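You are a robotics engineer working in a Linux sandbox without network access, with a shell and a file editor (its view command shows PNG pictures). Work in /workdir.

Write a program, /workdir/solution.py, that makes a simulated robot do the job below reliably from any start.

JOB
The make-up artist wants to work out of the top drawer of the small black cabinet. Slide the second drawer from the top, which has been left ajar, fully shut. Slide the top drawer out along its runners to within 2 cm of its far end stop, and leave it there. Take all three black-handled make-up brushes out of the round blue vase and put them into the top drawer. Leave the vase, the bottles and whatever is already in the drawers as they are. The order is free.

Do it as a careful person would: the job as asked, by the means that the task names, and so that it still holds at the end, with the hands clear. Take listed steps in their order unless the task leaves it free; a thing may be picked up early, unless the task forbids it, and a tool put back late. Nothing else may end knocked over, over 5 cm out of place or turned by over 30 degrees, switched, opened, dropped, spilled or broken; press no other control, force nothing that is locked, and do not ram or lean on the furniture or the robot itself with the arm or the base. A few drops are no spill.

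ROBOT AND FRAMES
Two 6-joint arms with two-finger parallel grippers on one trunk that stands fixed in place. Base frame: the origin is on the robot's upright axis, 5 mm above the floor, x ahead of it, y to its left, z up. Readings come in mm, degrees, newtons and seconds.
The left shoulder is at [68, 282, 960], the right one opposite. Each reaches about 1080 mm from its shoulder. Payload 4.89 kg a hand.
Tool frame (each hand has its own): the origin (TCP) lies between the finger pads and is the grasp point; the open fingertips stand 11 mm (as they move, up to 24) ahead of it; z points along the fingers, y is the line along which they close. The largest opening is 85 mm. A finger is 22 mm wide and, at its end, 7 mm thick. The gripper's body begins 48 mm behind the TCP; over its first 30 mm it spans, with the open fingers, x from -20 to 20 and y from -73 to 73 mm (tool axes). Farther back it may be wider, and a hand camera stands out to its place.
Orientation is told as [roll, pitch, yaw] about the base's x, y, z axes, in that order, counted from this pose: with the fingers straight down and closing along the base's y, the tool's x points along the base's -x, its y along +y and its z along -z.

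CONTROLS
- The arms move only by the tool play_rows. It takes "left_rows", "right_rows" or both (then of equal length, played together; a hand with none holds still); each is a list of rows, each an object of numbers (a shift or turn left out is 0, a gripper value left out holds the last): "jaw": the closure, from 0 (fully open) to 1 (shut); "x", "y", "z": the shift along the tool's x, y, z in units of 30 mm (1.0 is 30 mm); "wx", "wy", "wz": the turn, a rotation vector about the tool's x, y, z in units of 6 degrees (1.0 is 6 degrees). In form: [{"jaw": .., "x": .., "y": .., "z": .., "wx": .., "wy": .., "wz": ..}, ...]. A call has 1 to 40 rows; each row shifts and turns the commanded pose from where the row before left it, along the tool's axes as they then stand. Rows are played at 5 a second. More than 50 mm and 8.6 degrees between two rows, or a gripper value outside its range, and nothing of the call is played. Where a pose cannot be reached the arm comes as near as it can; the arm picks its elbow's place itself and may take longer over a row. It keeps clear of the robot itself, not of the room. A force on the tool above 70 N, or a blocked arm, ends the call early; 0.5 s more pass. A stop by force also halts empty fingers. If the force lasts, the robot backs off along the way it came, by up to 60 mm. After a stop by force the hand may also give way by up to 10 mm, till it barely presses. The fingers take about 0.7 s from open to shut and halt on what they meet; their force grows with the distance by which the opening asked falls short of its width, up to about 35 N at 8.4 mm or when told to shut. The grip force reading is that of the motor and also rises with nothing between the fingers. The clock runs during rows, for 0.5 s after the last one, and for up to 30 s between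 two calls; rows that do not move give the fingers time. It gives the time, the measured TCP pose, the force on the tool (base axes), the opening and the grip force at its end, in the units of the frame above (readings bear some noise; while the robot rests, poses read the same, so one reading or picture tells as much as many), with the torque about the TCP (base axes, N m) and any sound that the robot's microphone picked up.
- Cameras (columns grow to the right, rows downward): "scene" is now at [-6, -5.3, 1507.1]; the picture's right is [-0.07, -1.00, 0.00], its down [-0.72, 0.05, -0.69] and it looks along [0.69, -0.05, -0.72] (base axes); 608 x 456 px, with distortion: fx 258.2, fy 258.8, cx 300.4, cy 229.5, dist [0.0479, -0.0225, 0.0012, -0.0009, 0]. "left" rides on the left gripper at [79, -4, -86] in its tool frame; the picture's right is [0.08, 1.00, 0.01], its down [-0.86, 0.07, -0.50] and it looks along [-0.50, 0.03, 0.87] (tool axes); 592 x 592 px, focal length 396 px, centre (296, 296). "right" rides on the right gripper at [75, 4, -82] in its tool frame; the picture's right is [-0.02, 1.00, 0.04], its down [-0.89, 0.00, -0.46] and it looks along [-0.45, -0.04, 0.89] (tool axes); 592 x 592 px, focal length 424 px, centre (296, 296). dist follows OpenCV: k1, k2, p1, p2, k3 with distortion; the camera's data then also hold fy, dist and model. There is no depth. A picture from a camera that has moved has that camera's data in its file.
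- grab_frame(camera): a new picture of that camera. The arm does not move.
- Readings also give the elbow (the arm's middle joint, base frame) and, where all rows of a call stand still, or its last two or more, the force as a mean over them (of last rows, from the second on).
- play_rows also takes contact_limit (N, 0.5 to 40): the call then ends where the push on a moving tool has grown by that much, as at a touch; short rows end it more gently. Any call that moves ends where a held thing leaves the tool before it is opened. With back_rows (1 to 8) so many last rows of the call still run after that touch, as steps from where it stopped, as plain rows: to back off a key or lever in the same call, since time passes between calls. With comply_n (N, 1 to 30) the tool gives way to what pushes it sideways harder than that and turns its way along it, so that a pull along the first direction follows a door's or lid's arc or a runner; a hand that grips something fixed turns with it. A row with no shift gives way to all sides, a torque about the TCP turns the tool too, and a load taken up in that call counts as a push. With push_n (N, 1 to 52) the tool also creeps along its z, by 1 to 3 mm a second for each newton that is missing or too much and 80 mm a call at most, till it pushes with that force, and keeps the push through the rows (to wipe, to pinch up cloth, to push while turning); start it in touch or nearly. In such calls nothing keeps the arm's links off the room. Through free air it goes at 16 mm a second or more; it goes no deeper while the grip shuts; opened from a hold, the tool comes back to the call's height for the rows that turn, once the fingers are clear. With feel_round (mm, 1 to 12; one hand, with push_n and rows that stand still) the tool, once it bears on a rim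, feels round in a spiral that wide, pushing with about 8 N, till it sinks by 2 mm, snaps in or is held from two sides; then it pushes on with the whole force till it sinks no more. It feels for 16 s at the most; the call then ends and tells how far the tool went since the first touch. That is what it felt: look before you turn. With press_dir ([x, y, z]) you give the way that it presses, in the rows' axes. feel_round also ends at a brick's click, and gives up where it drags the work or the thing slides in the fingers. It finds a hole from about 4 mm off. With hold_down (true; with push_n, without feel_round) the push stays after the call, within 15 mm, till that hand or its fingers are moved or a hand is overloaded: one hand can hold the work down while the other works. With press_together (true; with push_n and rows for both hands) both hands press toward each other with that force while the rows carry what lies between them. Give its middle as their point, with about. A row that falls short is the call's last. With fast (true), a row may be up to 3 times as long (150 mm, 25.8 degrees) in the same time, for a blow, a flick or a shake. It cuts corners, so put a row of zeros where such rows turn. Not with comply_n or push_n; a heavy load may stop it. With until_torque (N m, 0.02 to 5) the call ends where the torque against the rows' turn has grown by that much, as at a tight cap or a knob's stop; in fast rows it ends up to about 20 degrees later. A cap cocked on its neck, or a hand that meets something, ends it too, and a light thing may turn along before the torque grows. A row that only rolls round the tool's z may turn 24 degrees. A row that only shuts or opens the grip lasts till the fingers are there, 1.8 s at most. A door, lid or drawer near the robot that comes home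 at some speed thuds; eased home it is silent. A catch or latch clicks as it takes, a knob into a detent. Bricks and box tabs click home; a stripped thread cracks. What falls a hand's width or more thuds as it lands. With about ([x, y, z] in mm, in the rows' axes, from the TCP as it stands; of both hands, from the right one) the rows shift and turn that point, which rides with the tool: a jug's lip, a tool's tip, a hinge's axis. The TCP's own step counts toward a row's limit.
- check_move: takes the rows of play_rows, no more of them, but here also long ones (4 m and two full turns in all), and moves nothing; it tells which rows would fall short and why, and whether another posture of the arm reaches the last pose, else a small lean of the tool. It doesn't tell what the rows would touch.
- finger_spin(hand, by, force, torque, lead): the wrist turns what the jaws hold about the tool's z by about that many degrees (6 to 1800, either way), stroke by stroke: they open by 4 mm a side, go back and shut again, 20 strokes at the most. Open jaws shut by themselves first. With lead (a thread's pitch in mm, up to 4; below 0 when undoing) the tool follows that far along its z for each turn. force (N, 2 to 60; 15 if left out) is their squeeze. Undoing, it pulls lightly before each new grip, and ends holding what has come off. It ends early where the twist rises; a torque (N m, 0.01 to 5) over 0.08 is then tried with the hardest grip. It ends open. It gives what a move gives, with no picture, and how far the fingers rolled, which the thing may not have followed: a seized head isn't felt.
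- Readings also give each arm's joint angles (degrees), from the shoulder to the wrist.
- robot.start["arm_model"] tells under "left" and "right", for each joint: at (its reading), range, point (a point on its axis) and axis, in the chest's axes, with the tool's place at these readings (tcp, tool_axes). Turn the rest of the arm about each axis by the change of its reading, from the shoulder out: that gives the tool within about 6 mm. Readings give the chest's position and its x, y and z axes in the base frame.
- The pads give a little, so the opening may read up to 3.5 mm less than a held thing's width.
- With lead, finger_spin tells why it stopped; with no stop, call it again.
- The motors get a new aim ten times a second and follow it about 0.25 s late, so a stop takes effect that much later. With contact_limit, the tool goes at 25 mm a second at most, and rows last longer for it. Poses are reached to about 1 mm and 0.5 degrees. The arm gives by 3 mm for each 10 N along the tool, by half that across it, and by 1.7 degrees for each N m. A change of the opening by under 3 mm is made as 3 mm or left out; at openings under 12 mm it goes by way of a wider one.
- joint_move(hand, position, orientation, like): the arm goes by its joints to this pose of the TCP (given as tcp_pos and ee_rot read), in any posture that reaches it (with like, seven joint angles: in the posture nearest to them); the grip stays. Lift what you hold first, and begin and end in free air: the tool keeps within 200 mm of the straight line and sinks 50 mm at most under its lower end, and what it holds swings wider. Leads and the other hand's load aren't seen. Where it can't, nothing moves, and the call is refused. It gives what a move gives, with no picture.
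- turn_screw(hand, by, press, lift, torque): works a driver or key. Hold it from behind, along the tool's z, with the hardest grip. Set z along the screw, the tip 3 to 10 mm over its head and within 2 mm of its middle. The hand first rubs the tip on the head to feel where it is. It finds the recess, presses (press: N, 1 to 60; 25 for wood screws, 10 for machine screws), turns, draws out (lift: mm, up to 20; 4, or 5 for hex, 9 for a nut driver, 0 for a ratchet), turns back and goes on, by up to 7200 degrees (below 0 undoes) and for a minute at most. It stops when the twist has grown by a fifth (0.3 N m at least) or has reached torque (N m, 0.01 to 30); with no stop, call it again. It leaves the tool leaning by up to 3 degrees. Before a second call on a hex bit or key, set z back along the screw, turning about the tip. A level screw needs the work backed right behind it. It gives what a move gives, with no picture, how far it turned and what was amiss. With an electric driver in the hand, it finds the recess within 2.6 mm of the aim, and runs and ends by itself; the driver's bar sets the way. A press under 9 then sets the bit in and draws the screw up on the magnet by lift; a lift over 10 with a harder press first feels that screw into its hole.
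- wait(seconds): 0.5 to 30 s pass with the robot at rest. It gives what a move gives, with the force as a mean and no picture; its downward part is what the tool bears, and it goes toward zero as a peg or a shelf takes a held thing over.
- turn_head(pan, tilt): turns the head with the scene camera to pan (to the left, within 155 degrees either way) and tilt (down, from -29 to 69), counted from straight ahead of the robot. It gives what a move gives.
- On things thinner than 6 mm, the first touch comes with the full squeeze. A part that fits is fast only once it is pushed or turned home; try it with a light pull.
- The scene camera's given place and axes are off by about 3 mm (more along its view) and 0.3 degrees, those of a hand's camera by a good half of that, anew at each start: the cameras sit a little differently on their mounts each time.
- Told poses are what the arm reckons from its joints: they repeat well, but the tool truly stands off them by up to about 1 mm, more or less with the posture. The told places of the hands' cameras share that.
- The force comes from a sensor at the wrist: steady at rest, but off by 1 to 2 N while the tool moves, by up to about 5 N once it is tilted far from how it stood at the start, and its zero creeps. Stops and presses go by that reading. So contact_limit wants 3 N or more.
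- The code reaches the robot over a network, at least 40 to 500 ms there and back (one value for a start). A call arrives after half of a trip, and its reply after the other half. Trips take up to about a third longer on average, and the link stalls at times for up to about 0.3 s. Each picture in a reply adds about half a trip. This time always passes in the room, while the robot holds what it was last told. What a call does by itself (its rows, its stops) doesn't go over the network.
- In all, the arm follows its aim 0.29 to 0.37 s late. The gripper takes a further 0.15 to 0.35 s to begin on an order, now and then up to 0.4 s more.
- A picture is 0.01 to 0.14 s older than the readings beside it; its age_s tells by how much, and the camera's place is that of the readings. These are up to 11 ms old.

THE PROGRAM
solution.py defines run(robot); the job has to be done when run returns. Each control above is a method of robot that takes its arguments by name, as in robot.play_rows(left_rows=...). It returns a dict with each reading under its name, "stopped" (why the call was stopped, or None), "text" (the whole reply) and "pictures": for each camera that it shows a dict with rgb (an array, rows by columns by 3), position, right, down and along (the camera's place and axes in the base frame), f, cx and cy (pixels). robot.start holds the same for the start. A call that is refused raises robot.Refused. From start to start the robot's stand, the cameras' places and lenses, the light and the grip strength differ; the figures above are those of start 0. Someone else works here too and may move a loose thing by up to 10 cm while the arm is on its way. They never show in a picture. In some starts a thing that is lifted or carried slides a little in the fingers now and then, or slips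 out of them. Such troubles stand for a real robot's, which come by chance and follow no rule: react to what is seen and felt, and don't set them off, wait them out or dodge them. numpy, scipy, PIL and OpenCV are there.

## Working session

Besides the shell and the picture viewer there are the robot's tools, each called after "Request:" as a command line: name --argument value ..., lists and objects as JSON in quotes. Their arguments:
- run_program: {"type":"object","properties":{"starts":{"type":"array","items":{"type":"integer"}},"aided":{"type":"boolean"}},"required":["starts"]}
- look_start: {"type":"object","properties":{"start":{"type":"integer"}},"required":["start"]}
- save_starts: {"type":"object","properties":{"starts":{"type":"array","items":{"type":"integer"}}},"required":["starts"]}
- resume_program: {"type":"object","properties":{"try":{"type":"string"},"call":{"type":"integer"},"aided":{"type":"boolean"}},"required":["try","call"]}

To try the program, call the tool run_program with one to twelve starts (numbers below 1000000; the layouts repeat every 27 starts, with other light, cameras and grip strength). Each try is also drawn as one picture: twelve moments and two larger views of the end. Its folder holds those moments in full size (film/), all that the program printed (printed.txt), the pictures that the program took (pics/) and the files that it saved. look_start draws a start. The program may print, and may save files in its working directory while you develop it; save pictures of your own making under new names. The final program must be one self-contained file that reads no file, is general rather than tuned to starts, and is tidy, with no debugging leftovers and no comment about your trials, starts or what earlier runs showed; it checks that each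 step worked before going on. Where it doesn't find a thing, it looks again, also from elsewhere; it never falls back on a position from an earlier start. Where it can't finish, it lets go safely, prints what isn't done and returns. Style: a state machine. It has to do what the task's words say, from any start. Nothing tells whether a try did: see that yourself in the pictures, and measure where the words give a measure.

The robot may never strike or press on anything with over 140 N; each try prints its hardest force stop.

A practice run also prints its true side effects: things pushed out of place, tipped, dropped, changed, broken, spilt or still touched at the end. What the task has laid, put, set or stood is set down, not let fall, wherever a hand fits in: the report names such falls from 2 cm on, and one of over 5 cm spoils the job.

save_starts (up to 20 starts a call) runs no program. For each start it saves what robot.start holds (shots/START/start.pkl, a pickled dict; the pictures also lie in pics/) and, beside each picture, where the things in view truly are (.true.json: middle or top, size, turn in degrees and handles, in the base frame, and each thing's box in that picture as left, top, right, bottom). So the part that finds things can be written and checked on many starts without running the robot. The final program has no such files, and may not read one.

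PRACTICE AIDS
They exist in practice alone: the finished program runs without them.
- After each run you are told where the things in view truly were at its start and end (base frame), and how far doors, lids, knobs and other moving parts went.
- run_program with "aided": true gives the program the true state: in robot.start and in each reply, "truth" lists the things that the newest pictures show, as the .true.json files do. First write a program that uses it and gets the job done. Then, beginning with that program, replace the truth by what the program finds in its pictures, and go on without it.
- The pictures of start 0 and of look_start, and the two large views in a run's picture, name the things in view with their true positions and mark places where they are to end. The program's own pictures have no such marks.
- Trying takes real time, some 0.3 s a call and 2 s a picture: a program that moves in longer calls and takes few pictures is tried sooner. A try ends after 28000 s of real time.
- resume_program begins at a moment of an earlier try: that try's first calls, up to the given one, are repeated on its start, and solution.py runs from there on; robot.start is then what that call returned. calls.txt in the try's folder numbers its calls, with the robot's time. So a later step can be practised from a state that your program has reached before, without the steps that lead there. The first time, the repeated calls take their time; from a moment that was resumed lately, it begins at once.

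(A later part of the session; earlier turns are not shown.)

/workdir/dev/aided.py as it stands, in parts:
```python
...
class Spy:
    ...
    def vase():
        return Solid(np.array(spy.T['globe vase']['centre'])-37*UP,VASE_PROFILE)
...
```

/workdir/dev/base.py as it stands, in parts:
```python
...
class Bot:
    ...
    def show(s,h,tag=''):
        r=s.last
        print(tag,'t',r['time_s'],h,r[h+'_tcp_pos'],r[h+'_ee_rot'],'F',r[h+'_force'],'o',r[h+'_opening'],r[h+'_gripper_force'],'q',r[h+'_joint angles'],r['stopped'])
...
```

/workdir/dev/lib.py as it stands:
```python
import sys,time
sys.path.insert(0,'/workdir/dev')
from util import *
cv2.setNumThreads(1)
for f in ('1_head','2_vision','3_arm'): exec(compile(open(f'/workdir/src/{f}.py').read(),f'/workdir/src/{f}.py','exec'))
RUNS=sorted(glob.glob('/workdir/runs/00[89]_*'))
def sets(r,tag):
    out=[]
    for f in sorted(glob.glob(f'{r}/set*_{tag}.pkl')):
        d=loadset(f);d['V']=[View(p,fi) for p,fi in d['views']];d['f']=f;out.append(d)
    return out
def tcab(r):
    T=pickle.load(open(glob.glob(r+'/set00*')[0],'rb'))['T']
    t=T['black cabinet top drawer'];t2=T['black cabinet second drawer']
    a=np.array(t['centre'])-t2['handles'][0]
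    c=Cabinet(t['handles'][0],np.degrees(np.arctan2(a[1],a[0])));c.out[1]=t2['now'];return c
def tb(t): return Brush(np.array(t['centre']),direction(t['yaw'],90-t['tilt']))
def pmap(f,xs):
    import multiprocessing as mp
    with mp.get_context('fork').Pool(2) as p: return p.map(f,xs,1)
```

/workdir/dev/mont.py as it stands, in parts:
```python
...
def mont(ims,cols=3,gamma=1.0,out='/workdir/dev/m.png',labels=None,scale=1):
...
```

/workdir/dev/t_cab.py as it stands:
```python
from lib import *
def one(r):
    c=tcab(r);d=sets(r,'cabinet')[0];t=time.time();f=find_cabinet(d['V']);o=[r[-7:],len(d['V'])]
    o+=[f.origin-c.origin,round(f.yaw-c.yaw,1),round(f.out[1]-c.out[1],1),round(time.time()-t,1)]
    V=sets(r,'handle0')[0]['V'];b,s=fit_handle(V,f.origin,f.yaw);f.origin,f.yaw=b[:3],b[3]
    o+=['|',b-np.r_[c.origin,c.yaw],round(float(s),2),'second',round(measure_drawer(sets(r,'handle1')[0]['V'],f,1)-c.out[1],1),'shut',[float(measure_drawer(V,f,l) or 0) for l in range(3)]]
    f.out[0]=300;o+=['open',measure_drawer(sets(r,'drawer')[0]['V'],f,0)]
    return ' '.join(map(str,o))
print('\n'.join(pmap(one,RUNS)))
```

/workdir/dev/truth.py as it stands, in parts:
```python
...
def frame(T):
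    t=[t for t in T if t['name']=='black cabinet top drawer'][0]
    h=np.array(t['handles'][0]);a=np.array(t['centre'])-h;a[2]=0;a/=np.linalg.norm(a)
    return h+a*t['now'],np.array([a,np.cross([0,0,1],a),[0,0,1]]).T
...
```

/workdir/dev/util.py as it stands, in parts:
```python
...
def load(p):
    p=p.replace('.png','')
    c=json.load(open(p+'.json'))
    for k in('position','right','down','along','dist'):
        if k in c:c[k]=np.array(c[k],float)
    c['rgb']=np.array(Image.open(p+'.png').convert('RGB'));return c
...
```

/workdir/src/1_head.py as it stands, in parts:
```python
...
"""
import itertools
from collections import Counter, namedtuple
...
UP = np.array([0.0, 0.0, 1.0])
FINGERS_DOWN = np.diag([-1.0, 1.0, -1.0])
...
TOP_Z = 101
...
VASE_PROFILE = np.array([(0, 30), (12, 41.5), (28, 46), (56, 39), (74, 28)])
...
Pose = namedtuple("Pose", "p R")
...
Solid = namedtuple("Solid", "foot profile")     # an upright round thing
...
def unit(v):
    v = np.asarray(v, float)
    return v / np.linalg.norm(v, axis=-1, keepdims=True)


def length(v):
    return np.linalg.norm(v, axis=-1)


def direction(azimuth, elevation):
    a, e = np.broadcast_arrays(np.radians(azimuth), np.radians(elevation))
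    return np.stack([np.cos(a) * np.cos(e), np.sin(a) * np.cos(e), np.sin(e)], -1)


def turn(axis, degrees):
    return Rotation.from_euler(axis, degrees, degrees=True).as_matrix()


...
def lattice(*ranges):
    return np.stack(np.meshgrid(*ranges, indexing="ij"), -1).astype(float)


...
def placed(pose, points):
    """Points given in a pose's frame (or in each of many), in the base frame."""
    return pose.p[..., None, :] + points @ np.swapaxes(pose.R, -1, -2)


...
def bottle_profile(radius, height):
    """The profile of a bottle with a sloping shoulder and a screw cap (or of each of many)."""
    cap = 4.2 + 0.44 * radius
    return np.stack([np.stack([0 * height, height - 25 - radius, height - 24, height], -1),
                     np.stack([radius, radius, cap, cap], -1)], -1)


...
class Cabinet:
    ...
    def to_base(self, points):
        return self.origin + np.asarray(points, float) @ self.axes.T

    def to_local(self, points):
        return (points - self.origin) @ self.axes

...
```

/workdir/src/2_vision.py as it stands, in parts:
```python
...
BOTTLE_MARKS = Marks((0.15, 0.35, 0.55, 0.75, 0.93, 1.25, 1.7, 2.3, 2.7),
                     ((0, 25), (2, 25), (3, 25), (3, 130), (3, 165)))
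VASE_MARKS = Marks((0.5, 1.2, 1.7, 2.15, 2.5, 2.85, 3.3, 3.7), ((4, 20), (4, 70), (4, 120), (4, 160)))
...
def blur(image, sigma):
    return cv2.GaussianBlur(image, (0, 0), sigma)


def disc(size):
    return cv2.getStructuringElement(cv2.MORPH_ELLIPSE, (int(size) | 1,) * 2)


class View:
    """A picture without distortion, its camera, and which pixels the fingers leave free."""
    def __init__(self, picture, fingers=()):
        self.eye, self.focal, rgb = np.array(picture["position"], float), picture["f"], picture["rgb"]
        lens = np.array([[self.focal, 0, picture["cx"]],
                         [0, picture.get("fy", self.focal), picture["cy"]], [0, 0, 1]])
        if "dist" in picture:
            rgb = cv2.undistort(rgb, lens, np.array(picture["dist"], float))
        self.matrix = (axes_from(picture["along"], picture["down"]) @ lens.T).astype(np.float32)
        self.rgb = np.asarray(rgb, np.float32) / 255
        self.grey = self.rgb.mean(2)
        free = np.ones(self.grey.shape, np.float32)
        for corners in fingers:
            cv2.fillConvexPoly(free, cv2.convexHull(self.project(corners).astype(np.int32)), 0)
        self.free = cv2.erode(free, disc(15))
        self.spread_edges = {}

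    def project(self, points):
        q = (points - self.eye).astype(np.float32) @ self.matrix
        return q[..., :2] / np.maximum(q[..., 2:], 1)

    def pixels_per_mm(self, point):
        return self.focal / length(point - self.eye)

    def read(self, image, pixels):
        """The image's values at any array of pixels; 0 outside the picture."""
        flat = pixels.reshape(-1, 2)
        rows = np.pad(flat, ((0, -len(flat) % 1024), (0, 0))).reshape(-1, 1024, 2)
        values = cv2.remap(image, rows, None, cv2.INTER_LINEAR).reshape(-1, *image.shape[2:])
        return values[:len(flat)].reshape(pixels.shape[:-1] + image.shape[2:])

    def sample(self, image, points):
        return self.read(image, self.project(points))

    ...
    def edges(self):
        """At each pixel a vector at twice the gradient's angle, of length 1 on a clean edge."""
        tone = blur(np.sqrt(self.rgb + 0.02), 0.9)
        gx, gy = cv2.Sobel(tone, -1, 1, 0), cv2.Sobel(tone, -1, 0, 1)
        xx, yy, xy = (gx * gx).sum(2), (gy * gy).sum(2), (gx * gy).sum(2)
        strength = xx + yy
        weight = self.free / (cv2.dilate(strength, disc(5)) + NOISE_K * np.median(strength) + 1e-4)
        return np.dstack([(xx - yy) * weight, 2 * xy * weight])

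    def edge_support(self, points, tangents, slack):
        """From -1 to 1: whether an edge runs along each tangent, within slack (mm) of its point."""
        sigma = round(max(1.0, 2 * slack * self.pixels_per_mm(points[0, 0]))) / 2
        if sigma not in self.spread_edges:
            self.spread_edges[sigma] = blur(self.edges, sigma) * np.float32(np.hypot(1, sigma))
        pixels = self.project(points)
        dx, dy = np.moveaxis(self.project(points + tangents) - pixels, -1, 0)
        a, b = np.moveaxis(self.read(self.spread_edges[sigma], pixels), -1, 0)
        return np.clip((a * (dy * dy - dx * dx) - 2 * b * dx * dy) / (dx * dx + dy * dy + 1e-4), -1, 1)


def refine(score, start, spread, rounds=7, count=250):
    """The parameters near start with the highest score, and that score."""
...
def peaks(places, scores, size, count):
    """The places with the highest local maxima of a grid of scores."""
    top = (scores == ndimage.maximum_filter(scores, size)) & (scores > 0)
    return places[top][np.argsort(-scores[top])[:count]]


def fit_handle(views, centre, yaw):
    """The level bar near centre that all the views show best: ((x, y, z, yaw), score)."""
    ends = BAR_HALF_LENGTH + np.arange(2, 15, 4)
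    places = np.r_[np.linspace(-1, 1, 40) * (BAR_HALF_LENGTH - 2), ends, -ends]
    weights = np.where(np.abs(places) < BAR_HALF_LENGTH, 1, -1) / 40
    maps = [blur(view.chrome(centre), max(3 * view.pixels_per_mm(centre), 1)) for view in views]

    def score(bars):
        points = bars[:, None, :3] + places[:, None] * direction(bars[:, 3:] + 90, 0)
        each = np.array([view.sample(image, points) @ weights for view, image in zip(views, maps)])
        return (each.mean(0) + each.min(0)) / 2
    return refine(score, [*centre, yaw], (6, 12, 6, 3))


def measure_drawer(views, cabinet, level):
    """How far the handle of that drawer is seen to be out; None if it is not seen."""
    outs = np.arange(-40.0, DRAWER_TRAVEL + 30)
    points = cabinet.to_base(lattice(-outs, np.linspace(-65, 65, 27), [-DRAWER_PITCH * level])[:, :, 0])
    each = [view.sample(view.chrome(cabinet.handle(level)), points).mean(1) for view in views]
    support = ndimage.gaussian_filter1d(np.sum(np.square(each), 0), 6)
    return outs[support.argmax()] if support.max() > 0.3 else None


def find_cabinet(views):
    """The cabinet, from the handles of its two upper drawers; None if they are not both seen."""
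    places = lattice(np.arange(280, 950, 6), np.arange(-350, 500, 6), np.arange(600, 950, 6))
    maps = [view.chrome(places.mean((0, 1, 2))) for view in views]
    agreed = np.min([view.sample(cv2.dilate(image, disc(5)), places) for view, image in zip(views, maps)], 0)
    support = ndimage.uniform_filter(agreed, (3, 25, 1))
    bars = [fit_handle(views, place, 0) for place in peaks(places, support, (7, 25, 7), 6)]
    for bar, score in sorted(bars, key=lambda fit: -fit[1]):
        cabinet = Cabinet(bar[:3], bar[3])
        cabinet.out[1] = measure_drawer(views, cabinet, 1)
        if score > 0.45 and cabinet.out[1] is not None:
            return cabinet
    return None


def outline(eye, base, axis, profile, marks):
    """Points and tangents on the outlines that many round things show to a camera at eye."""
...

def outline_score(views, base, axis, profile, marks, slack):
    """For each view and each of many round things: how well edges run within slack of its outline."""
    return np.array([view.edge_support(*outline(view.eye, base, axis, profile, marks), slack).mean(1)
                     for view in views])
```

```bash
cd /workdir && python - <<'E'
s=open('src/2_vision.py').read()
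s=s.replace('''    support = ndimage.gaussian_filter1d(np.sum(np.square(each), 0), 6)
    return outs[support.argmax()] if support.max() > 0.3 else None''','''    support = ndimage.gaussian_filter1d(np.sum(np.square(each), 0), 3)
    return outs[support.argmax()] if support.max() > 0.3 else None''')
s+='''def find_bottles(views, cabinet):
    """The bottles that stand on the cabinet's top."""
    def score(bottles, slack=1.2):
        feet = np.c_[bottles[:, :2], np.full(len(bottles), cabinet.top_z)]
        return outline_score(views, feet, UP, bottle_profile(*bottles[:, 2:].T), BOTTLE_MARKS, slack).mean(0)

    grid = lattice(np.arange(50, 470, 7), np.arange(-200, 201, 7), np.arange(105, 330, 12))
    grid = np.concatenate([cabinet.to_base(grid)[..., :2], np.interp(grid[..., 2:], (150, 240), (20, 25)),
                           grid[..., 2:]], -1)
    rough = np.array([score(row.reshape(-1, 4), 3).reshape(row.shape[:2]) for row in grid])
    fits = [refine(score, start, (3, 3, 2, 8), 5, 120) for start in peaks(grid, rough, (5, 5, 7), 50)]
    bottles = []
    for (x, y, radius, height), merit in sorted(fits, key=lambda fit: -fit[1]):
        foot = np.array([x, y, cabinet.top_z])
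        if merit > 0.1 and all(length(foot - other.foot) > radius + other.profile[0, 1] - 5 for other,_ in bottles):
            bottles.append((Solid(foot, bottle_profile(radius, height)),merit))
    return bottles


'''
open('src/2_vision.py','w').write(s)
E
cat > dev/t_bot.py <<'E'
from lib import *
def one(r):
    c=tcab(r);d=sets(r,'top')[0];d2=sets(r,'vase')[0];V=d['V']+d2['V'];T=d2['T']
    if len(sys.argv)>1:V=d['V']
    B={n:np.r_[t['centre'][:2],t['size'][0]/2,t['size'][2]] for n,t in T.items() if 'bottle' in n}
    t=time.time();F=find_bottles(V,c);o=[r[-7:],'%.0fs'%(time.time()-t)];got=set()
    for b,m in F:
        p=np.r_[b.foot[:2],b.profile[0,1],b.profile[-1,0]];n=min(B,key=lambda n:length(B[n][:2]-p[:2]))
        if length(B[n]-p)<8:o.append(f'{n[:3]} {m:.2f}');got.add(n)
        else:o.append(f'FALSE {m:.2f} {np.r_[c.to_local(b.foot)[:2],p[2:]].astype(int)}')
    return ' '.join(o)+' MISSED '+str([n[:9] for n in B if n not in got])
print('\n'.join(pmap(one,RUNS)))
E
cd dev && export OMP_NUM_THREADS=1 OPENBLAS_NUM_THREADS=1 && sed -i "s/round(measure_drawer(sets(r,'handle1')\[0\]\['V'\],f,1)-c.out\[1\],1)/round((measure_drawer(sets(r,'handle1')[0]['V'],f,1) or -999)-c.out[1],1)/" t_cab.py && python t_cab.py; time python t_bot.py
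```

```text
_start9 3 [-1.  -3.5  0.2] 0.5 -0.1 0.5 | [ 1.3 -1.6  1.2  0.1] 0.82 second -0.1 shut [1.0, 1.0, 0.0] open 307.0
start27 3 [ 0.4 -0.2 -1.3] -0.4 0.8 0.4 | [-0.4  0.8  1.9  0.3] 0.82 second -1.2 shut [0.0, 1.0, 1.0] open 303.0
start28 3 [ -95.    -4.4 -192.7] -0.1 -93.4 0.4 | [ -95.    -4.4 -192.7   -0.1] 0.0 second -126.4 shut [0.0, 0.0, 0.0] open 101.0
start29 3 [-127.2   11.7 -188.9] 0.7 -155.3 0.4 | [-127.2   11.7 -188.9    0.7] 0.0 second -1126.3 shut [0.0, 0.0, 0.0] open 74.0
start30 3 [ 9.3  3.1 -5.4] -0.1 8.1 0.4 | [-2.4 -0.1  2.3 -0.1] 0.86 second -0.9 shut [0.0, 0.0, 0.0] open 294.0
start31 3 [ 0.5  3.5 -2.4] -0.5 3.3 0.4 | [-0.4 -1.3  1.5  0.4] 0.86 second -0.7 shut [0.0, 0.0, 0.0] open 304.0
start32 3 [ 5.6  1.8 -2.4] -0.3 4.9 0.4 | [ 1.9 -0.6  1.4  0.7] 0.85 second -0.1 shut [0.0, 1.0, 0.0] open 3.0
start33 3 [ 0.5 -1.6 -1.4] 1.0 1.4 0.4 | [-3.1 -2.1  2.7  0.8] 0.86 second -0.6 shut [1.0, 0.0, 0.0] open None
start34 3 [ 4.2  0.7 -5.1] -0.1 5.9 0.4 | [-2.6  1.2  1.3  0.3] 0.86 second -1.1 shut [0.0, 1.0, 0.0] open 295.0
start35 3 [-0.5  1.3  2.5] 2.6 1.5 0.5 | [-1.8  2.2  1.  -0. ] 0.85 second -0.5 shut [0.0, 1.0, 0.0] open 296.0
start37 3 [ 0.1 -1.5  0.4] 0.3 -0.2 0.4 | [-0.6 -0.6  0.9  0.5] 0.86 second -1.2 shut [0.0, 0.0, 0.0] open 300.0
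start38 3 [ 0.4  0.2 -2.1] 0.8 2.4 0.4 | [0.4 2.3 0.5 0.2] 0.85 second 0.4 shut [0.0, 0.0, 0.0] open 302.0
start39 3 [ 6.8 -1.5 -4. ] -0.1 5.9 0.4 | [-2.6 -0.9  2.8  0.4] 0.85 second -3.1 shut [0.0, 1.0, 0.0] open 1.0
_start9 3s sca 0.60 mou 0.53 vol 0.44 tex 0.34 rep 0.29 smo 0.27 tea 0.24 FALSE 0.23 [ 353 -150   21  165] hai 0.23 FALSE 0.19 [308 -63  16 106] FALSE 0.16 [ 161 -139   22  204] FALSE 0.16 [ 115 -159   22  128] FALSE 0.16 [ 358 -193   20  105] FALSE 0.15 [ 319 -171   22  191] FALSE 0.15 [ 258 -190   25  213] FALSE 0.15 [ 420 -141   16  129] FALSE 0.15 [180 -47  18 202] FALSE 0.15 [219  74  20  97] FALSE 0.15 [253 -69  20 197] FALSE 0.15 [ 207 -202   18  131] FALSE 0.14 [  84 -197   23  199] FALSE 0.14 [253  31  18 121] FALSE 0.13 [ 155 -198   24  213] FALSE 0.12 [274  71  24 105] MISSED ['gloss ser', 'hair prim']
start27 3s sca 0.72 mou 0.61 vol 0.46 tex 0.34 glo 0.33 rep 0.32 hai 0.31 smo 0.28 tea 0.27 hai 0.22 FALSE 0.16 [ 411 -202   19  105] FALSE 0.16 [ 112 -137   24  272] FALSE 0.16 [ 157 -124   16  101] FALSE 0.15 [ 152 -197   26  213] FALSE 0.15 [139 -55  19 167] FALSE 0.15 [ 358 -175   20  180] FALSE 0.15 [ 202 -201   18  221] FALSE 0.14 [ 274 -205   17  202] FALSE 0.13 [ 449 -177   19  135] FALSE 0.13 [ 166 -156   19  135] FALSE 0.13 [320 107  15 112] FALSE 0.12 [ 413 -122   20  104] FALSE 0.12 [  68 -200   22  211] FALSE 0.12 [ 107 -200   21  212] MISSED []
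start28 3s mou 0.60 vol 0.48 sca 0.45 tex 0.36 hai 0.30 hai 0.27 tea 0.24 smo 0.22 FALSE 0.20 [240  17  15  95] FALSE 0.19 [ 164 -119   20  141] FALSE 0.19 [ 279 -204   27  189] FALSE 0.18 [257 -17  22 133] FALSE 0.17 [ 219 -120   13  118] FALSE 0.17 [312   1  19 156] FALSE 0.16 [432 -42  15 174] FALSE 0.16 [128 -89  23 185] FALSE 0.15 [ 195 -200   20  132] FALSE 0.15 [ 155 -164   22  188] FALSE 0.15 [ 361 -177   23  106] FALSE 0.14 [ 118 -143   24  294] FALSE 0.14 [401 -25  23 173] FALSE 0.14 [ 307 -107   17  144] FALSE 0.13 [364 -95  16 134] FALSE 0.13 [185 -37  21 130] FALSE 0.13 [403 -95  21 113] FALSE 0.12 [  87 -192   25  198] MISSED ['gloss ser', 'repair tr']
start29 3s sca 0.62 mou 0.54 vol 0.46 smo 0.37 tex 0.32 hai 0.31 rep 0.31 hai 0.26 tea 0.20 FALSE 0.20 [221  -5  16 158] FALSE 0.18 [130 -68  13 109] FALSE 0.17 [ 120 -124   22   96] FALSE 0.16 [ 150 -201   20  212] FALSE 0.15 [ 204 -205   15  153] FALSE 0.15 [149 -31  17 127] FALSE 0.14 [ 253 -184   19  112] FALSE 0.13 [  80 -198   24  195] FALSE 0.13 [461 -78  18 106] FALSE 0.13 [332 -33  20 162] FALSE 0.13 [ 171 -130   22  252] FALSE 0.12 [330 -76  19 195] FALSE 0.12 [457   2  25 225] FALSE 0.12 [  78 -127   18  111] FALSE 0.12 [ 268 -133   17  186] MISSED ['gloss ser']
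start30 3s sca 0.49 mou 0.49 vol 0.40 tex 0.35 smo 0.31 rep 0.25 hai 0.24 hai 0.24 glo 0.23 FALSE 0.19 [ 338 -193   15   83] FALSE 0.18 [ 146 -152   21  163] FALSE 0.18 [ 114 -109   23  106] FALSE 0.16 [ 302 -126   21  126] FALSE 0.16 [ 202 -201   16   93] FALSE 0.15 [ 235 -105   28  216] FALSE 0.15 [317 -92  11 138] FALSE 0.14 [ 309 -173   18  182] FALSE 0.14 [ 181 -130   22  121] FALSE 0.13 [336 -68  22 108] FALSE 0.13 [  75 -150   15  163] FALSE 0.13 [ 261 -197   25  212] FALSE 0.13 [ 86 -67  20 114] FALSE 0.13 [ 118 -180   16  152] FALSE 0.13 [285 -16  18 137] FALSE 0.13 [ 394 -137   22  125] FALSE 0.12 [332  49  20 183] FALSE 0.11 [162  -9  18 118] FALSE 0.10 [  65 -201   24  217] MISSED ['tea tree ']
start31 3s sca 0.58 mou 0.49 vol 0.47 tex 0.35 hai 0.29 smo 0.29 tea 0.24 rep 0.21 glo 0.21 FALSE 0.20 [202 -41  23 114] FALSE 0.19 [ 146 -136   16  124] hai 0.18 FALSE 0.16 [ 152 -196   24  231] FALSE 0.16 [296 -86  13 103] FALSE 0.14 [ 121 -111   17  158] FALSE 0.14 [289  33  25 154] FALSE 0.14 [249 -15  19 221] FALSE 0.14 [ 227 -118   15  123] FALSE 0.14 [ 209 -203   19  142] FALSE 0.14 [ 334 -175   26  122] FALSE 0.13 [ 289 -194   22  192] FALSE 0.12 [185 -97  17 204] FALSE 0.11 [ 107 -194   25  243] FALSE 0.11 [345 -74  18 142] MISSED []
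start32 3s mou 0.61 sca 0.60 vol 0.46 tex 0.39 rep 0.37 smo 0.33 hai 0.32 glo 0.29 hai 0.28 FALSE 0.21 [ 143 -140   18  162] FALSE 0.19 [ 271 -140   19  111] FALSE 0.15 [ 170 -161   14  134] FALSE 0.15 [175   2  24 120] FALSE 0.14 [ 175 -120   21  120] FALSE 0.14 [ 94  10  18 123] FALSE 0.14 [403 -71  19  95] FALSE 0.14 [131  28  18  94] FALSE 0.14 [  46 -143   12  109] FALSE 0.13 [138 -57  23 259] FALSE 0.13 [ 293 -199   21  196] FALSE 0.13 [  75 -146   14  165] FALSE 0.13 [ 146 -199   18  215] FALSE 0.13 [373 -44  21 104] FALSE 0.13 [ 196 -194   21  199] FALSE 0.12 [242 -74  25 207] FALSE 0.12 [286 -60  19 197] FALSE 0.11 [ 59  64  16 102] MISSED ['tea tree ']
start33 3s sca 0.62 mou 0.57 vol 0.45 tex 0.43 hai 0.32 rep 0.31 smo 0.28 hai 0.24 glo 0.21 tea 0.20 FALSE 0.18 [ 255 -191   26  228] FALSE 0.17 [ 120 -120   20   87] FALSE 0.17 [ 200 -201   18  149] FALSE 0.16 [ 174 -124   25  215] FALSE 0.16 [ 346 -144   17  102] FALSE 0.16 [ 118 -160   17  139] FALSE 0.15 [124 -57  18 130] FALSE 0.14 [ 168 -166   11  139] FALSE 0.14 [189 -74  23 246] FALSE 0.14 [300  -3  19 116] FALSE 0.12 [ 156 -198   21  235] FALSE 0.12 [253 -68  32 212] FALSE 0.12 [  47 -129   11  105] FALSE 0.12 [  79 -198   22  198] FALSE 0.11 [  86 -131   17  139] MISSED []
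start34 3s sca 0.62 mou 0.57 vol 0.43 tex 0.36 hai 0.34 smo 0.32 rep 0.30 hai 0.27 glo 0.21 tea 0.21 FALSE 0.16 [ 164 -124   23  158] FALSE 0.16 [129  54  20 116] FALSE 0.15 [192  22  25 106] FALSE 0.15 [ 111 -156   22  277] FALSE 0.15 [ 199 -202   17  148] FALSE 0.14 [ 235 -122   21   76] FALSE 0.14 [ 264 -148   16   94] FALSE 0.14 [416  17  25 219] FALSE 0.14 [122 -83  18 174] FALSE 0.13 [299  77  19 187] FALSE 0.13 [231 -17  19 208] FALSE 0.13 [367 -93  16 139] FALSE 0.12 [436 -85  20  92] FALSE 0.12 [327  10  23 298] FALSE 0.12 [ 155 -200   25  240] FALSE 0.12 [ 252 -189   24  232] FALSE 0.11 [175 -59  18 120] FALSE 0.11 [323 -38  19 128] FALSE 0.11 [290 -65  24 211] MISSED []
start35 3s mou 0.52 sca 0.51 tex 0.48 vol 0.46 smo 0.32 rep 0.29 glo 0.28 hai 0.27 tea 0.27 hai 0.24 FALSE 0.22 [197 -27  17 132] FALSE 0.19 [ 120 -124   20  122] FALSE 0.19 [ 149 -153   19  133] FALSE 0.17 [154 -96  16 164] FALSE 0.17 [ 360 -139   21  131] FALSE 0.16 [ 193 -199   24  199] FALSE 0.16 [ 357 -174   14  171] FALSE 0.16 [  88 -158   13  124] FALSE 0.15 [ 227 -106   25  196] FALSE 0.15 [123 -78  17 182] FALSE 0.14 [297 -69  18 137] FALSE 0.14 [ 260 -173   23  186] FALSE 0.14 [  82 -130   17  108] FALSE 0.14 [ 297 -194   21  195] FALSE 0.14 [215  28  21 122] FALSE 0.13 [371 -94  19 147] FALSE 0.12 [ 279 -137   18  112] MISSED []
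start37 3s sca 0.62 mou 0.58 vol 0.49 tex 0.38 smo 0.32 rep 0.25 hai 0.24 tea 0.24 FALSE 0.19 [152  57  25 132] hai 0.19 glo 0.19 FALSE 0.18 [ 169 -170   12  138] FALSE 0.17 [178 -15  17  79] FALSE 0.16 [ 207 -201   15   99] FALSE 0.16 [ 120 -160   26  285] FALSE 0.16 [106  31  21 223] FALSE 0.15 [ 146 -196   22  232] FALSE 0.15 [ 268 -194   26  218] FALSE 0.14 [ 320 -169   23  184] FALSE 0.13 [ 171 -133   24  274] FALSE 0.13 [ 247 -115   13  119] FALSE 0.12 [410 -75  21 125] FALSE 0.11 [127 -94  19 263] FALSE 0.11 [  72 -195   25  210] FALSE 0.10 [351 171  23 160] MISSED []
start38 3s sca 0.68 mou 0.65 vol 0.48 tex 0.41 hai 0.36 smo 0.34 hai 0.33 rep 0.30 tea 0.24 glo 0.23 FALSE 0.20 [ 137 -160   18  234] FALSE 0.19 [ 261 -191   22  205] FALSE 0.19 [ 324 -144   20  102] FALSE 0.17 [150 -50  20 176] FALSE 0.17 [241 -83  27 195] FALSE 0.17 [265 -11  17 133] FALSE 0.17 [ 176 -127   20  189] FALSE 0.16 [292 -50  23 296] FALSE 0.16 [ 200 -200   17  139] FALSE 0.16 [ 146 -119   13  200] FALSE 0.14 [  99 -116   26  206] FALSE 0.14 [ 71  17  18 142] FALSE 0.13 [ 329 -108   17  139] FALSE 0.12 [368 -60  25 231] FALSE 0.12 [ 129 -201   24  186] MISSED []
start39 3s sca 0.60 mou 0.55 vol 0.44 tex 0.37 hai 0.31 rep 0.31 smo 0.27 glo 0.25 tea 0.21 FALSE 0.18 [ 404 -197   21   66] FALSE 0.16 [ 234 -126   14   84] FALSE 0.16 [365 -91  19 109] FALSE 0.16 [ 144 -133   18  122] FALSE 0.16 [ 411 -153   19  129] FALSE 0.15 [ 108 -121   21  190] FALSE 0.15 [ 356 -206   16  174] FALSE 0.15 [ 268 -144   19  171] FALSE 0.15 [ 259 -194   26  203] FALSE 0.15 [325 -37  18  93] FALSE 0.14 [ 194 -200   20  130] FALSE 0.14 [277 -49  18 106] FALSE 0.14 [ 120 -156   19  101] FALSE 0.13 [ 188 -100   15  125] FALSE 0.13 [ 149 -195   24  211] FALSE 0.13 [ 333 -154   18  129] FALSE 0.12 [449 -80  17 143]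 FALSE 0.12 [ 410 -109   21  112] FALSE 0.12 [ 70   3  19 103] FALSE 0.12 [332 -77  18 130] MISSED ['hair rins']
real	0m22.129s
user	0m40.307s
sys	0m1.068s
```

```bash
cd /workdir && python - <<'E'
s=open('src/2_vision.py').read()
s=s.replace("for bar, score in sorted(bars, key=lambda fit: -fit[1]):","for bar, score in sorted(bars, key=lambda fit: -fit[1] - fit[0][2] / 1000):")
s=s.replace('''        free = np.ones(self.grey.shape, np.float32)
        for corners in fingers:
            cv2.fillConvexPoly(free, cv2.convexHull(self.project(corners).astype(np.int32)), 0)
        self.free = cv2.erode(free, disc(15))
        self.spread_edges = {}
''','''        self.free, self.spread_edges = self.outside(fingers, 7), {}

    def outside(self, bodies, margin):
        """1 at the pixels that lie farther than margin from all the bodies' convex hulls."""
        mask = np.ones(self.grey.shape, np.float32)
        for points in bodies:
            cv2.fillConvexPoly(mask, cv2.convexHull(self.project(points).round().astype(np.int32)), 0)
        return cv2.erode(mask, disc(2 * margin))

    def without(self, bodies):
        """This view with the bodies blanked out."""
        view = copy.copy(self)
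        view.free, view.spread_edges = self.free * self.outside(bodies, 3), {}
        return view
''')
s=s.replace("weight = self.free / (cv2","weight = 1 / (cv2")
s=s.replace('''"""From -1 to 1: whether an edge runs along each tangent, within slack (mm) of its point."""''','''"""Whether an edge runs along each tangent within slack of its point, and whether that is in view."""''')
s=s.replace('''blur(self.edges, sigma) * np.float32(np.hypot(1, sigma))''','''np.dstack([spread * float(np.hypot(1, sigma)), self.free])''').replace('''        if sigma not in self.spread_edges:
''','''        if sigma not in self.spread_edges:
            spread = blur(self.edges * self.free[..., None], sigma)
''')
s=s.replace("a, b = np.moveaxis(self.read","a, b, free = np.moveaxis(self.read").replace("1e-4), -1, 1)\n","1e-4), -1, 1), free\n")
s=s[:s.index("def outline_score")]+'''def outline_score(views, base, axis, profile, marks, slack):
    """For each of many round things: how well edges follow what is in view of its outline."""
    support, seen = np.mean([view.edge_support(*outline(view.eye, base, axis, profile, marks), slack)
                             for view in views], (0, 3))
    return support / (0.7 * seen + 0.3)


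def solid_points(solid):
    ring = direction(np.arange(0, 360, 15), 0)
    return solid.foot + np.vstack([r * ring + z * UP for z, r in solid.profile])


def find_vase(views, cabinet):
    """The round blue vase on the cabinet's top; None if it is not seen."""
    places = cabinet.to_base(lattice(np.arange(60, 460, 6), np.arange(-190, 191, 6), [TOP_Z])[:, :, 0])
    blue = 0
    for view in views:
        hue, saturation, value = cv2.split(cv2.cvtColor(blur(view.rgb, 1.5), cv2.COLOR_RGB2HSV))
        mask = (np.abs(hue - 195) < 40) * (saturation > 0.15) * (value > 0.2) * view.free
        blue += view.sample(blur(mask, 20 * view.pixels_per_mm(places.mean((0, 1)))), places + 35 * UP)
    if blue.max() < 0.25 * len(views):
        return None
    foot = peaks(places, blue, 3, 1)[0]
    for slack, spread in ((4, (9, 9, 2)), (1.2, (2, 2, 2))):
        foot, merit = refine(lambda feet: outline_score(views, feet, UP, VASE_PROFILE, VASE_MARKS, slack),
                             foot, spread, 4)
    return Solid(foot, VASE_PROFILE), merit


def find_bottles(views, cabinet, vase):
    """The bottles on the cabinet's top; each one found is blanked out, so that fainter ones show."""
    def score(bottles, slack=1.2):
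        feet = np.c_[bottles[:, :2], np.full(len(bottles), cabinet.top_z)]
        return outline_score(views, feet, UP, bottle_profile(*bottles[:, 2:].T), BOTTLE_MARKS, slack)

    grid = lattice(np.arange(50, 470, 6), np.arange(-198, 199, 6), np.arange(105, 330, 12))
    grid = np.concatenate([cabinet.to_base(grid)[..., :2], np.interp(grid[..., 2:], (150, 240), (20, 25)),
                           grid[..., 2:]], -1)
    bunch = Solid(vase.foot, np.array([(70, 22), (148, 36)]))
    views = [view.without([solid_points(vase), solid_points(bunch)]) for view in views]
    found = [vase];ms=[]
    for least in (0.33, 0.15):
        rough = np.array([score(row.reshape(-1, 4), 3).reshape(row.shape[:2]) for row in grid])
        starts = [refine(lambda bottles: score(bottles, 2.5), start, (3, 3, 2.5, 10), 3, 120)[0]
                  for start in peaks(grid, rough, (5, 5, 5), 30)]
        fits = [refine(score, start, (1, 1, 1, 3), 3, 120) for start in starts]
        for fit, _ in sorted(fits, key=lambda fit: -fit[1]):
            bottle = Solid(np.r_[fit[:2], cabinet.top_z], bottle_profile(*fit[2:]))
            room = min(length(bottle.foot - other.foot) - other.profile[:, 1].max() for other in found)
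            if score(fit[None])[0] > least and 14 < fit[2] < room + 5:
                found.append(bottle);ms.append(score(fit[None])[0])
                views = [view.without([solid_points(bottle)]) for view in views]
    return list(zip(found[1:],ms))


'''
open('src/2_vision.py','w').write(s)
s=open('src/1_head.py').read()
s=s.replace("import itertools","import copy\nimport itertools")
open('src/1_head.py','w').write(s)
E
cd dev && sed -i "s/F=find_bottles(V,c);o=\[r\[-7:\],/va,m=find_vase(d['V'],c);F=find_bottles(V,c,va);o=[r[-7:],str(va.foot-T['globe vase']['centre']+37*UP),'%.2f'%m,/" t_bot.py && export OMP_NUM_THREADS=1 OPENBLAS_NUM_THREADS=1 && time python t_bot.py
```

```text
_start9 [ 0.3 -0.9  4.1] 0.34 7s sca 0.59 mou 0.50 vol 0.46 rep 0.42 tex 0.43 smo 0.38 hai 0.36 glo 0.40 hai 0.37 tea 0.28 MISSED []
start27 [-0.1  0.4  2.6] 0.38 8s sca 0.70 mou 0.60 vol 0.48 rep 0.45 glo 0.41 tex 0.36 smo 0.40 hai 0.40 hai 0.38 tea 0.32 MISSED []
start28 [-1.2  1.2  2.7] 0.39 8s sca 0.62 mou 0.57 vol 0.50 tex 0.44 hai 0.40 smo 0.37 hai 0.40 rep 0.35 tea 0.30 FALSE 0.21 [248 -22  21 152] MISSED ['gloss ser']
start29 [-2.2  1.2  2.2] 0.39 7s sca 0.62 mou 0.52 vol 0.47 smo 0.45 hai 0.41 rep 0.41 tex 0.35 tea 0.32 hai 0.31 FALSE 0.21 [222  -5  17 158] MISSED ['gloss ser']
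start30 [0.2 2.1 0.1] 0.38 7s sca 0.56 mou 0.50 vol 0.43 smo 0.43 tex 0.44 rep 0.38 glo 0.37 hai 0.34 hai 0.31 tea 0.15 MISSED []
start31 [-1.2  1.   0. ] 0.34 8s sca 0.57 vol 0.49 mou 0.48 hai 0.43 rep 0.40 smo 0.38 tex 0.41 tea 0.29 glo 0.23 hai 0.18 MISSED []
start32 [-0.2  0.4  1.3] 0.34 7s mou 0.59 sca 0.59 vol 0.49 rep 0.47 tex 0.46 smo 0.45 hai 0.41 glo 0.33 hai 0.35 tea 0.30 MISSED []
start33 [-1.1 -0.   1.4] 0.39 7s sca 0.62 mou 0.56 vol 0.46 tex 0.45 rep 0.44 smo 0.39 hai 0.38 hai 0.37 glo 0.26 tea 0.21 MISSED []
start34 [-1.9 -1.1  0.1] 0.33 7s sca 0.61 mou 0.55 vol 0.46 hai 0.47 smo 0.40 rep 0.41 tex 0.37 tea 0.31 glo 0.31 hai 0.29 MISSED []
start35 [-0.1  2.2  2.9] 0.34 7s sca 0.55 tex 0.49 vol 0.50 mou 0.50 smo 0.43 rep 0.40 hai 0.37 hai 0.45 glo 0.35 tea 0.33 MISSED []
start37 [0.1 0.6 4.3] 0.37 7s sca 0.61 mou 0.57 vol 0.51 smo 0.43 tex 0.44 rep 0.36 hai 0.36 tea 0.31 glo 0.27 FALSE 0.17 [371 -84  21 143] MISSED ['hair prim']
start38 [-3.7  1.5  1.8] 0.40 7s sca 0.71 mou 0.64 vol 0.49 tex 0.45 smo 0.44 hai 0.42 rep 0.44 hai 0.42 glo 0.34 FALSE 0.23 [ 285 -136   14  100] MISSED ['tea tree ']
start39 [-1.   1.5  1.4] 0.39 7s sca 0.61 mou 0.54 vol 0.46 tex 0.43 rep 0.43 smo 0.38 hai 0.41 hai 0.31 glo 0.27 tea 0.23 MISSED []
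real	0m53.327s
user	1m36.659s
sys	0m1.985s
```

```bash
cd /workdir/dev && cat > v.py <<'E'
from lib import *
ims=[]
for r in [RUNS[i] for i in (11,10,9)]:
    d=sets(r,'top')[0];v=d['V'][0];F=d['views'][0][1]
    for k in(0,13):
        P=F[k];u=v.project(P);c=u.mean(0).round();w=90;S=3.5
        a=cv2.resize(cv2.getRectSubPix((v.rgb*255).astype('u1'),(2*w+1,2*w+1),tuple(map(float,c))),None,fx=S,fy=S,interpolation=cv2.INTER_CUBIC)
        for p in u:cv2.circle(a,((p-c+w+.5)*S-.5).round().astype(int),2,(255,0,0),-1)
        ims.append(a)
mont(ims[::2]+ims[1::2],3,0.7)
E
python v.py
```

```text
(no output)
```

View /workdir/dev/m.png

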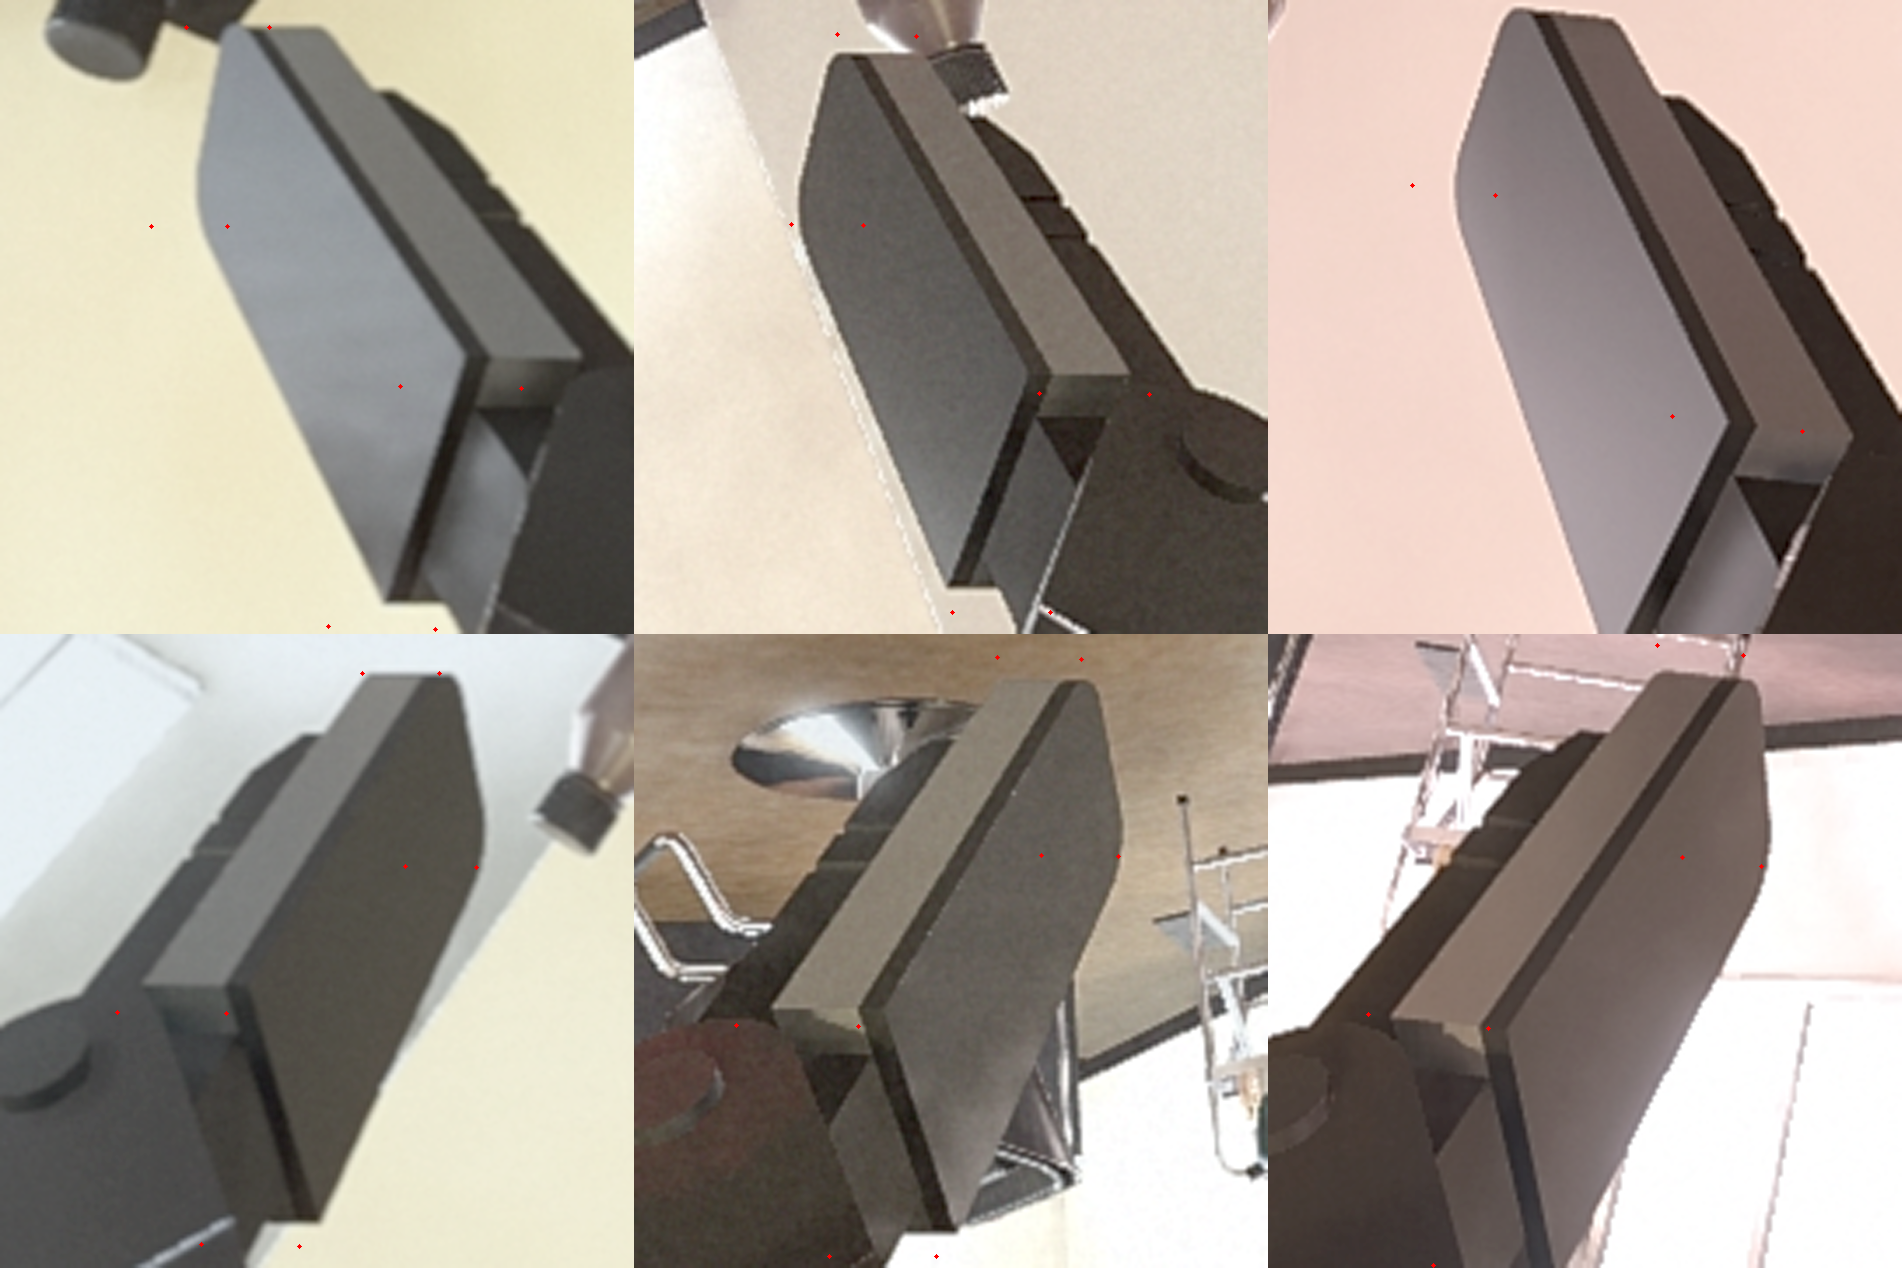

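```bash
cd /workdir && python - <<'E'
s=open('src/2_vision.py').read()
s=s.replace('''def fit_handle(''','''def camera_error(shots):
    """How far a hand's camera sits from its told place, in the tool's frame.

    The shots are (view, tool pose) with the gripper wide open: its pads serve as the target.
    """
    pad = np.array([((-11, 42.5, -24), (-11, 42.5, 4)), ((11, 42.5, -24), (11, 42.5, 4)),
                    ((11, 50, -24), (11, 50, 6)), ((-6, 42.5, 11), (6, 42.5, 11)),
                    ((-9, 42.5, -26.5), (9, 42.5, -26.5)), ((10, 43.5, 10), (10, 49, 10)),
                    ((-11, 43, -26.5), (-11, 46, -26.5))], float)
    starts, ends = np.swapaxes(np.vstack([pad, pad * (1, -1, 1)]), 0, 1)
    points, tangents = np.linspace(starts, ends, 6).reshape(-1, 3), np.tile(unit(ends - starts), (6, 1))

    def score(errors):
        return np.mean([view.edge_support(placed(pose, points - errors[:, None]), tangents @ pose.R.T, slack)[0]
                        for view, pose in shots], (0, 2))

    slack, grid = 0.6, lattice(*[np.arange(-8, 8.1, 0.8)] * 3).reshape(-1, 3)
    error = grid[score(grid).argmax()]
    slack = 0.3
    return refine(score, error, 0.5, 4)


def fit_handle(''')
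open('src/2_vision.py','w').write(s)
E
cat >> dev/lib.py <<'E'
def fpose(F):
    P=F[0].reshape(2,2,2,3);Q=F[13].reshape(2,2,2,3)
    R=np.stack([unit(P[1,0,0]-P[0,0,0]),unit(P[0,1,0]-P[0,0,0]),unit(P[0,0,1]-P[0,0,0])],1)
    return Pose(F[-1].mean(0)+66.5*R[:,2],R)
def mount(p,F):
    q=fpose(F);return q.R.T@(p['position']-q.p)
CAL=pickle.load(open('/workdir/dev/cal.pkl','rb')) if os.path.exists('/workdir/dev/cal.pkl') else {}
_sets=sets
def sets(r,tag,cal=True):
    out=_sets(r,tag)
    for d in out:
        for k,(p,F) in enumerate(d['views']):
            if cal and (r,p['f']) in CAL and len(F): d['V'][k]=View({**p,'position':p['position']+fpose(F).R@CAL[r,p['f']]},F)
    return out
E
cat > dev/t_cal.py <<'E'
from lib import *
def one(r):
    c=tcab(r);o=[r[-7:]];res={}
    for tag,side in(('handle0','left'),('top','right')):
        d=sets(r,tag,False)[0];t=time.time()
        e,s=camera_error([(View(p),fpose(F)) for p,F in d['views']]);res[r,d['views'][0][0]['f']]=e
        st=pickle.load(open(f"/workdir/shots/{r.split('start')[1]}/start.pkl",'rb'))
        e2,s2=camera_error([(View(st['pictures'][side]),Pose(np.array(st[side+'_tcp_pos']),turn('xyz',st[side+'_ee_rot'])@FINGERS_DOWN))])
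        o+=[e,'%.2f'%s,e2-e,'%.2f'%s2,'|']
    CAL.update(res)
    d=sets(r,'top')[0];d2=sets(r,'vase')[0];V=d['V']+d2['V'];T=d2['T']
    def score(p,slack=1.2):
        return outline_score(V,np.c_[p[:,:2],np.full(len(p),c.top_z)],UP,bottle_profile(p[:,2],p[:,3]),BOTTLE_MARKS,slack)
    for n in('mousse bottle','volume lotion bottle'):
        t=T[n];b=np.r_[t['centre'][:2],t['size'][0]/2,t['size'][2]];p,s=refine(score,b,(2,2,1,3),5,120);o+=[p-b,'%.2f'%s]
    o+=['handle',fit_handle(sets(r,'handle0')[0]['V'],c.origin,c.yaw)[0]-np.r_[c.origin,c.yaw]]
    return ' '.join(map(str,o)),res
R=pmap(one,RUNS);print('\n'.join(x[0] for x in R));pickle.dump({k:v for x in R for k,v in x[1].items()},open('cal.pkl','wb'))
E
cd dev; export OMP_NUM_THREADS=1 OPENBLAS_NUM_THREADS=1 && time python t_cal.py
```

```text
_start9 [ 2.7  0.2 -4. ] 0.43 [-0.1  0.3  0.1] 0.46 | [ 0.8 -1.1  0.1] 0.46 [0.4 0.1 0.2] 0.39 | [-0.2 -0.8 -0.  -1.8] 0.52 [ 0.5 -0.7 -0.4 -0.5] 0.46 handle [ 0.2 -0.4  0.2 -0.1]
start27 [ 2.3  0.8 -0.9] 0.43 [ 0.3 -0.1 -0.4] 0.43 | [-0.2 -0.2 -1. ] 0.47 [ 0.3 -0.1 -0.3] 0.60 | [ 0.2 -0.3  0.4 -2. ] 0.61 [ 0.1  1.  -0.1 -1.3] 0.46 handle [-0.5  1.8 -0.3  0.2]
start28 [ 0.8 -0.8 -0.8] 0.41 [-0.2 -0.2  0.1] 0.46 | [-0.7 -0.6 -0.5] 0.46 [ 0.8  0.1 -0.3] 0.41 | [-0.2  0.6  0.3 -1.2] 0.62 [-0.1 -1.  -0.5 -0.2] 0.48 handle [0.6 0.2 0.5 0.6]
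start29 [2.  1.8 0.9] 0.53 [-0.7  0.1  0.8] 0.52 | [-1.3 -0.4 -0. ] 0.52 [0.3 0.  0.3] 0.58 | [-0.3 -0.3  0.4 -1.6] 0.56 [-0.  -0.2  0.3 -1.4] 0.47 handle [ 0.8  2.1 -0.3  0.6]
start30 [0.6 2.3 0.5] 0.48 [ 0.2 -0.1 -0.3] 0.51 | [-0.7 -0.3 -2. ] 0.47 [ 0.2 -0.1 -0.1] 0.47 | [ 0.4  0.7  0.4 -2.2] 0.55 [ 1.5  0.3 -0.2 -1.3] 0.43 handle [-0.5  1.6  0.5 -0.1]
start31 [ 2.3  1.4 -2.3] 0.44 [ 0.   0.1 -0.2] 0.48 | [-2.3 -0.2  0.8] 0.47 [0.1 0.1 0.3] 0.50 | [ 0.1  0.1  0.6 -1. ] 0.54 [ 0.3  0.4 -0.2 -0.7] 0.51 handle [-0.4  0.7  0.1  0.3]
start32 [ 1.6 -0.8  1.5] 0.49 [ 0.5 -0.2 -0.1] 0.45 | [-0.1 -0.5  0.2] 0.44 [ 0.3 -0.2 -0.3] 0.43 | [ 0.1  0.1  0.2 -1.9] 0.61 [ 0.4 -0.7 -0.3 -1.1] 0.47 handle [ 0.3 -0.2  0.   0.7]
start33 [ 1.1  3.  -1.8] 0.50 [-0.  -0.3  0.1] 0.49 | [-2.2 -0.6  1.6] 0.53 [ 0.6  0.2 -0.5] 0.43 | [ 0.2 -1.1  0.4 -1.8] 0.57 [ 0.2 -0.3 -0.5 -0.5] 0.49 handle [-0.9  0.6  0.8  0.7]
start34 [-0.3  2.   4.1] 0.49 [-0.2 -0.2  0.1] 0.48 | [-3.1  0.4  1.5] 0.47 [ 0.1 -0.1 -0.2] 0.52 | [-0.2 -0.1  0.2 -0.7] 0.55 [ 0.5 -0.8 -0.4 -0.3] 0.47 handle [-0.5  1.8 -0.1  0.2]
start35 [-0.   0.6  3.3] 0.40 [0.2 0.2 0.1] 0.49 | [-1.6 -2.   1.9] 0.50 [ 0.3  0.  -0. ] 0.50 | [ 0.9  0.5  0.5 -0.6] 0.56 [ 0.6 -0.2 -0.2  0.7] 0.51 handle [-1.   2.1  0.1  0.1]
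start37 [ 1.5  1.6 -0.5] 0.53 [-0.4 -0.1  0.2] 0.60 | [ 0.4 -0.2 -1.3] 0.46 [ 0.4 -0.  -0. ] 0.51 | [-0.3 -0.3  0.6 -0.2] 0.58 [-0.  -0.6  0.1 -0.4] 0.50 handle [ 0.4  0.8 -0.9  0.6]
start38 [ 0.6 -0.6 -0.1] 0.39 [ 0.5 -0.2  0.7] 0.38 | [-3.6 -2.7  1.4] 0.53 [ 0.7 -0.1 -0.3] 0.58 | [ 0.3 -0.6  0.8 -1.4] 0.68 [ 0.5 -0.5 -0.5 -1.1] 0.51 handle [-0.5  2.   0.3  0.2]
start39 [ 2.2  2.3 -0.5] 0.45 [-0.2 -0.1  0.2] 0.50 | [ 0.3 -0.2 -0.7] 0.49 [ 0.3 -0.1  0.1] 0.52 | [-1.8  0.2  0.1 -1.8] 0.55 [-1.1  0.3 -0.2 -1.3] 0.44 handle [-1.4  1.8 -0.   0.2]
real	0m13.821s
user	0m24.067s
sys	0m1.431s
```

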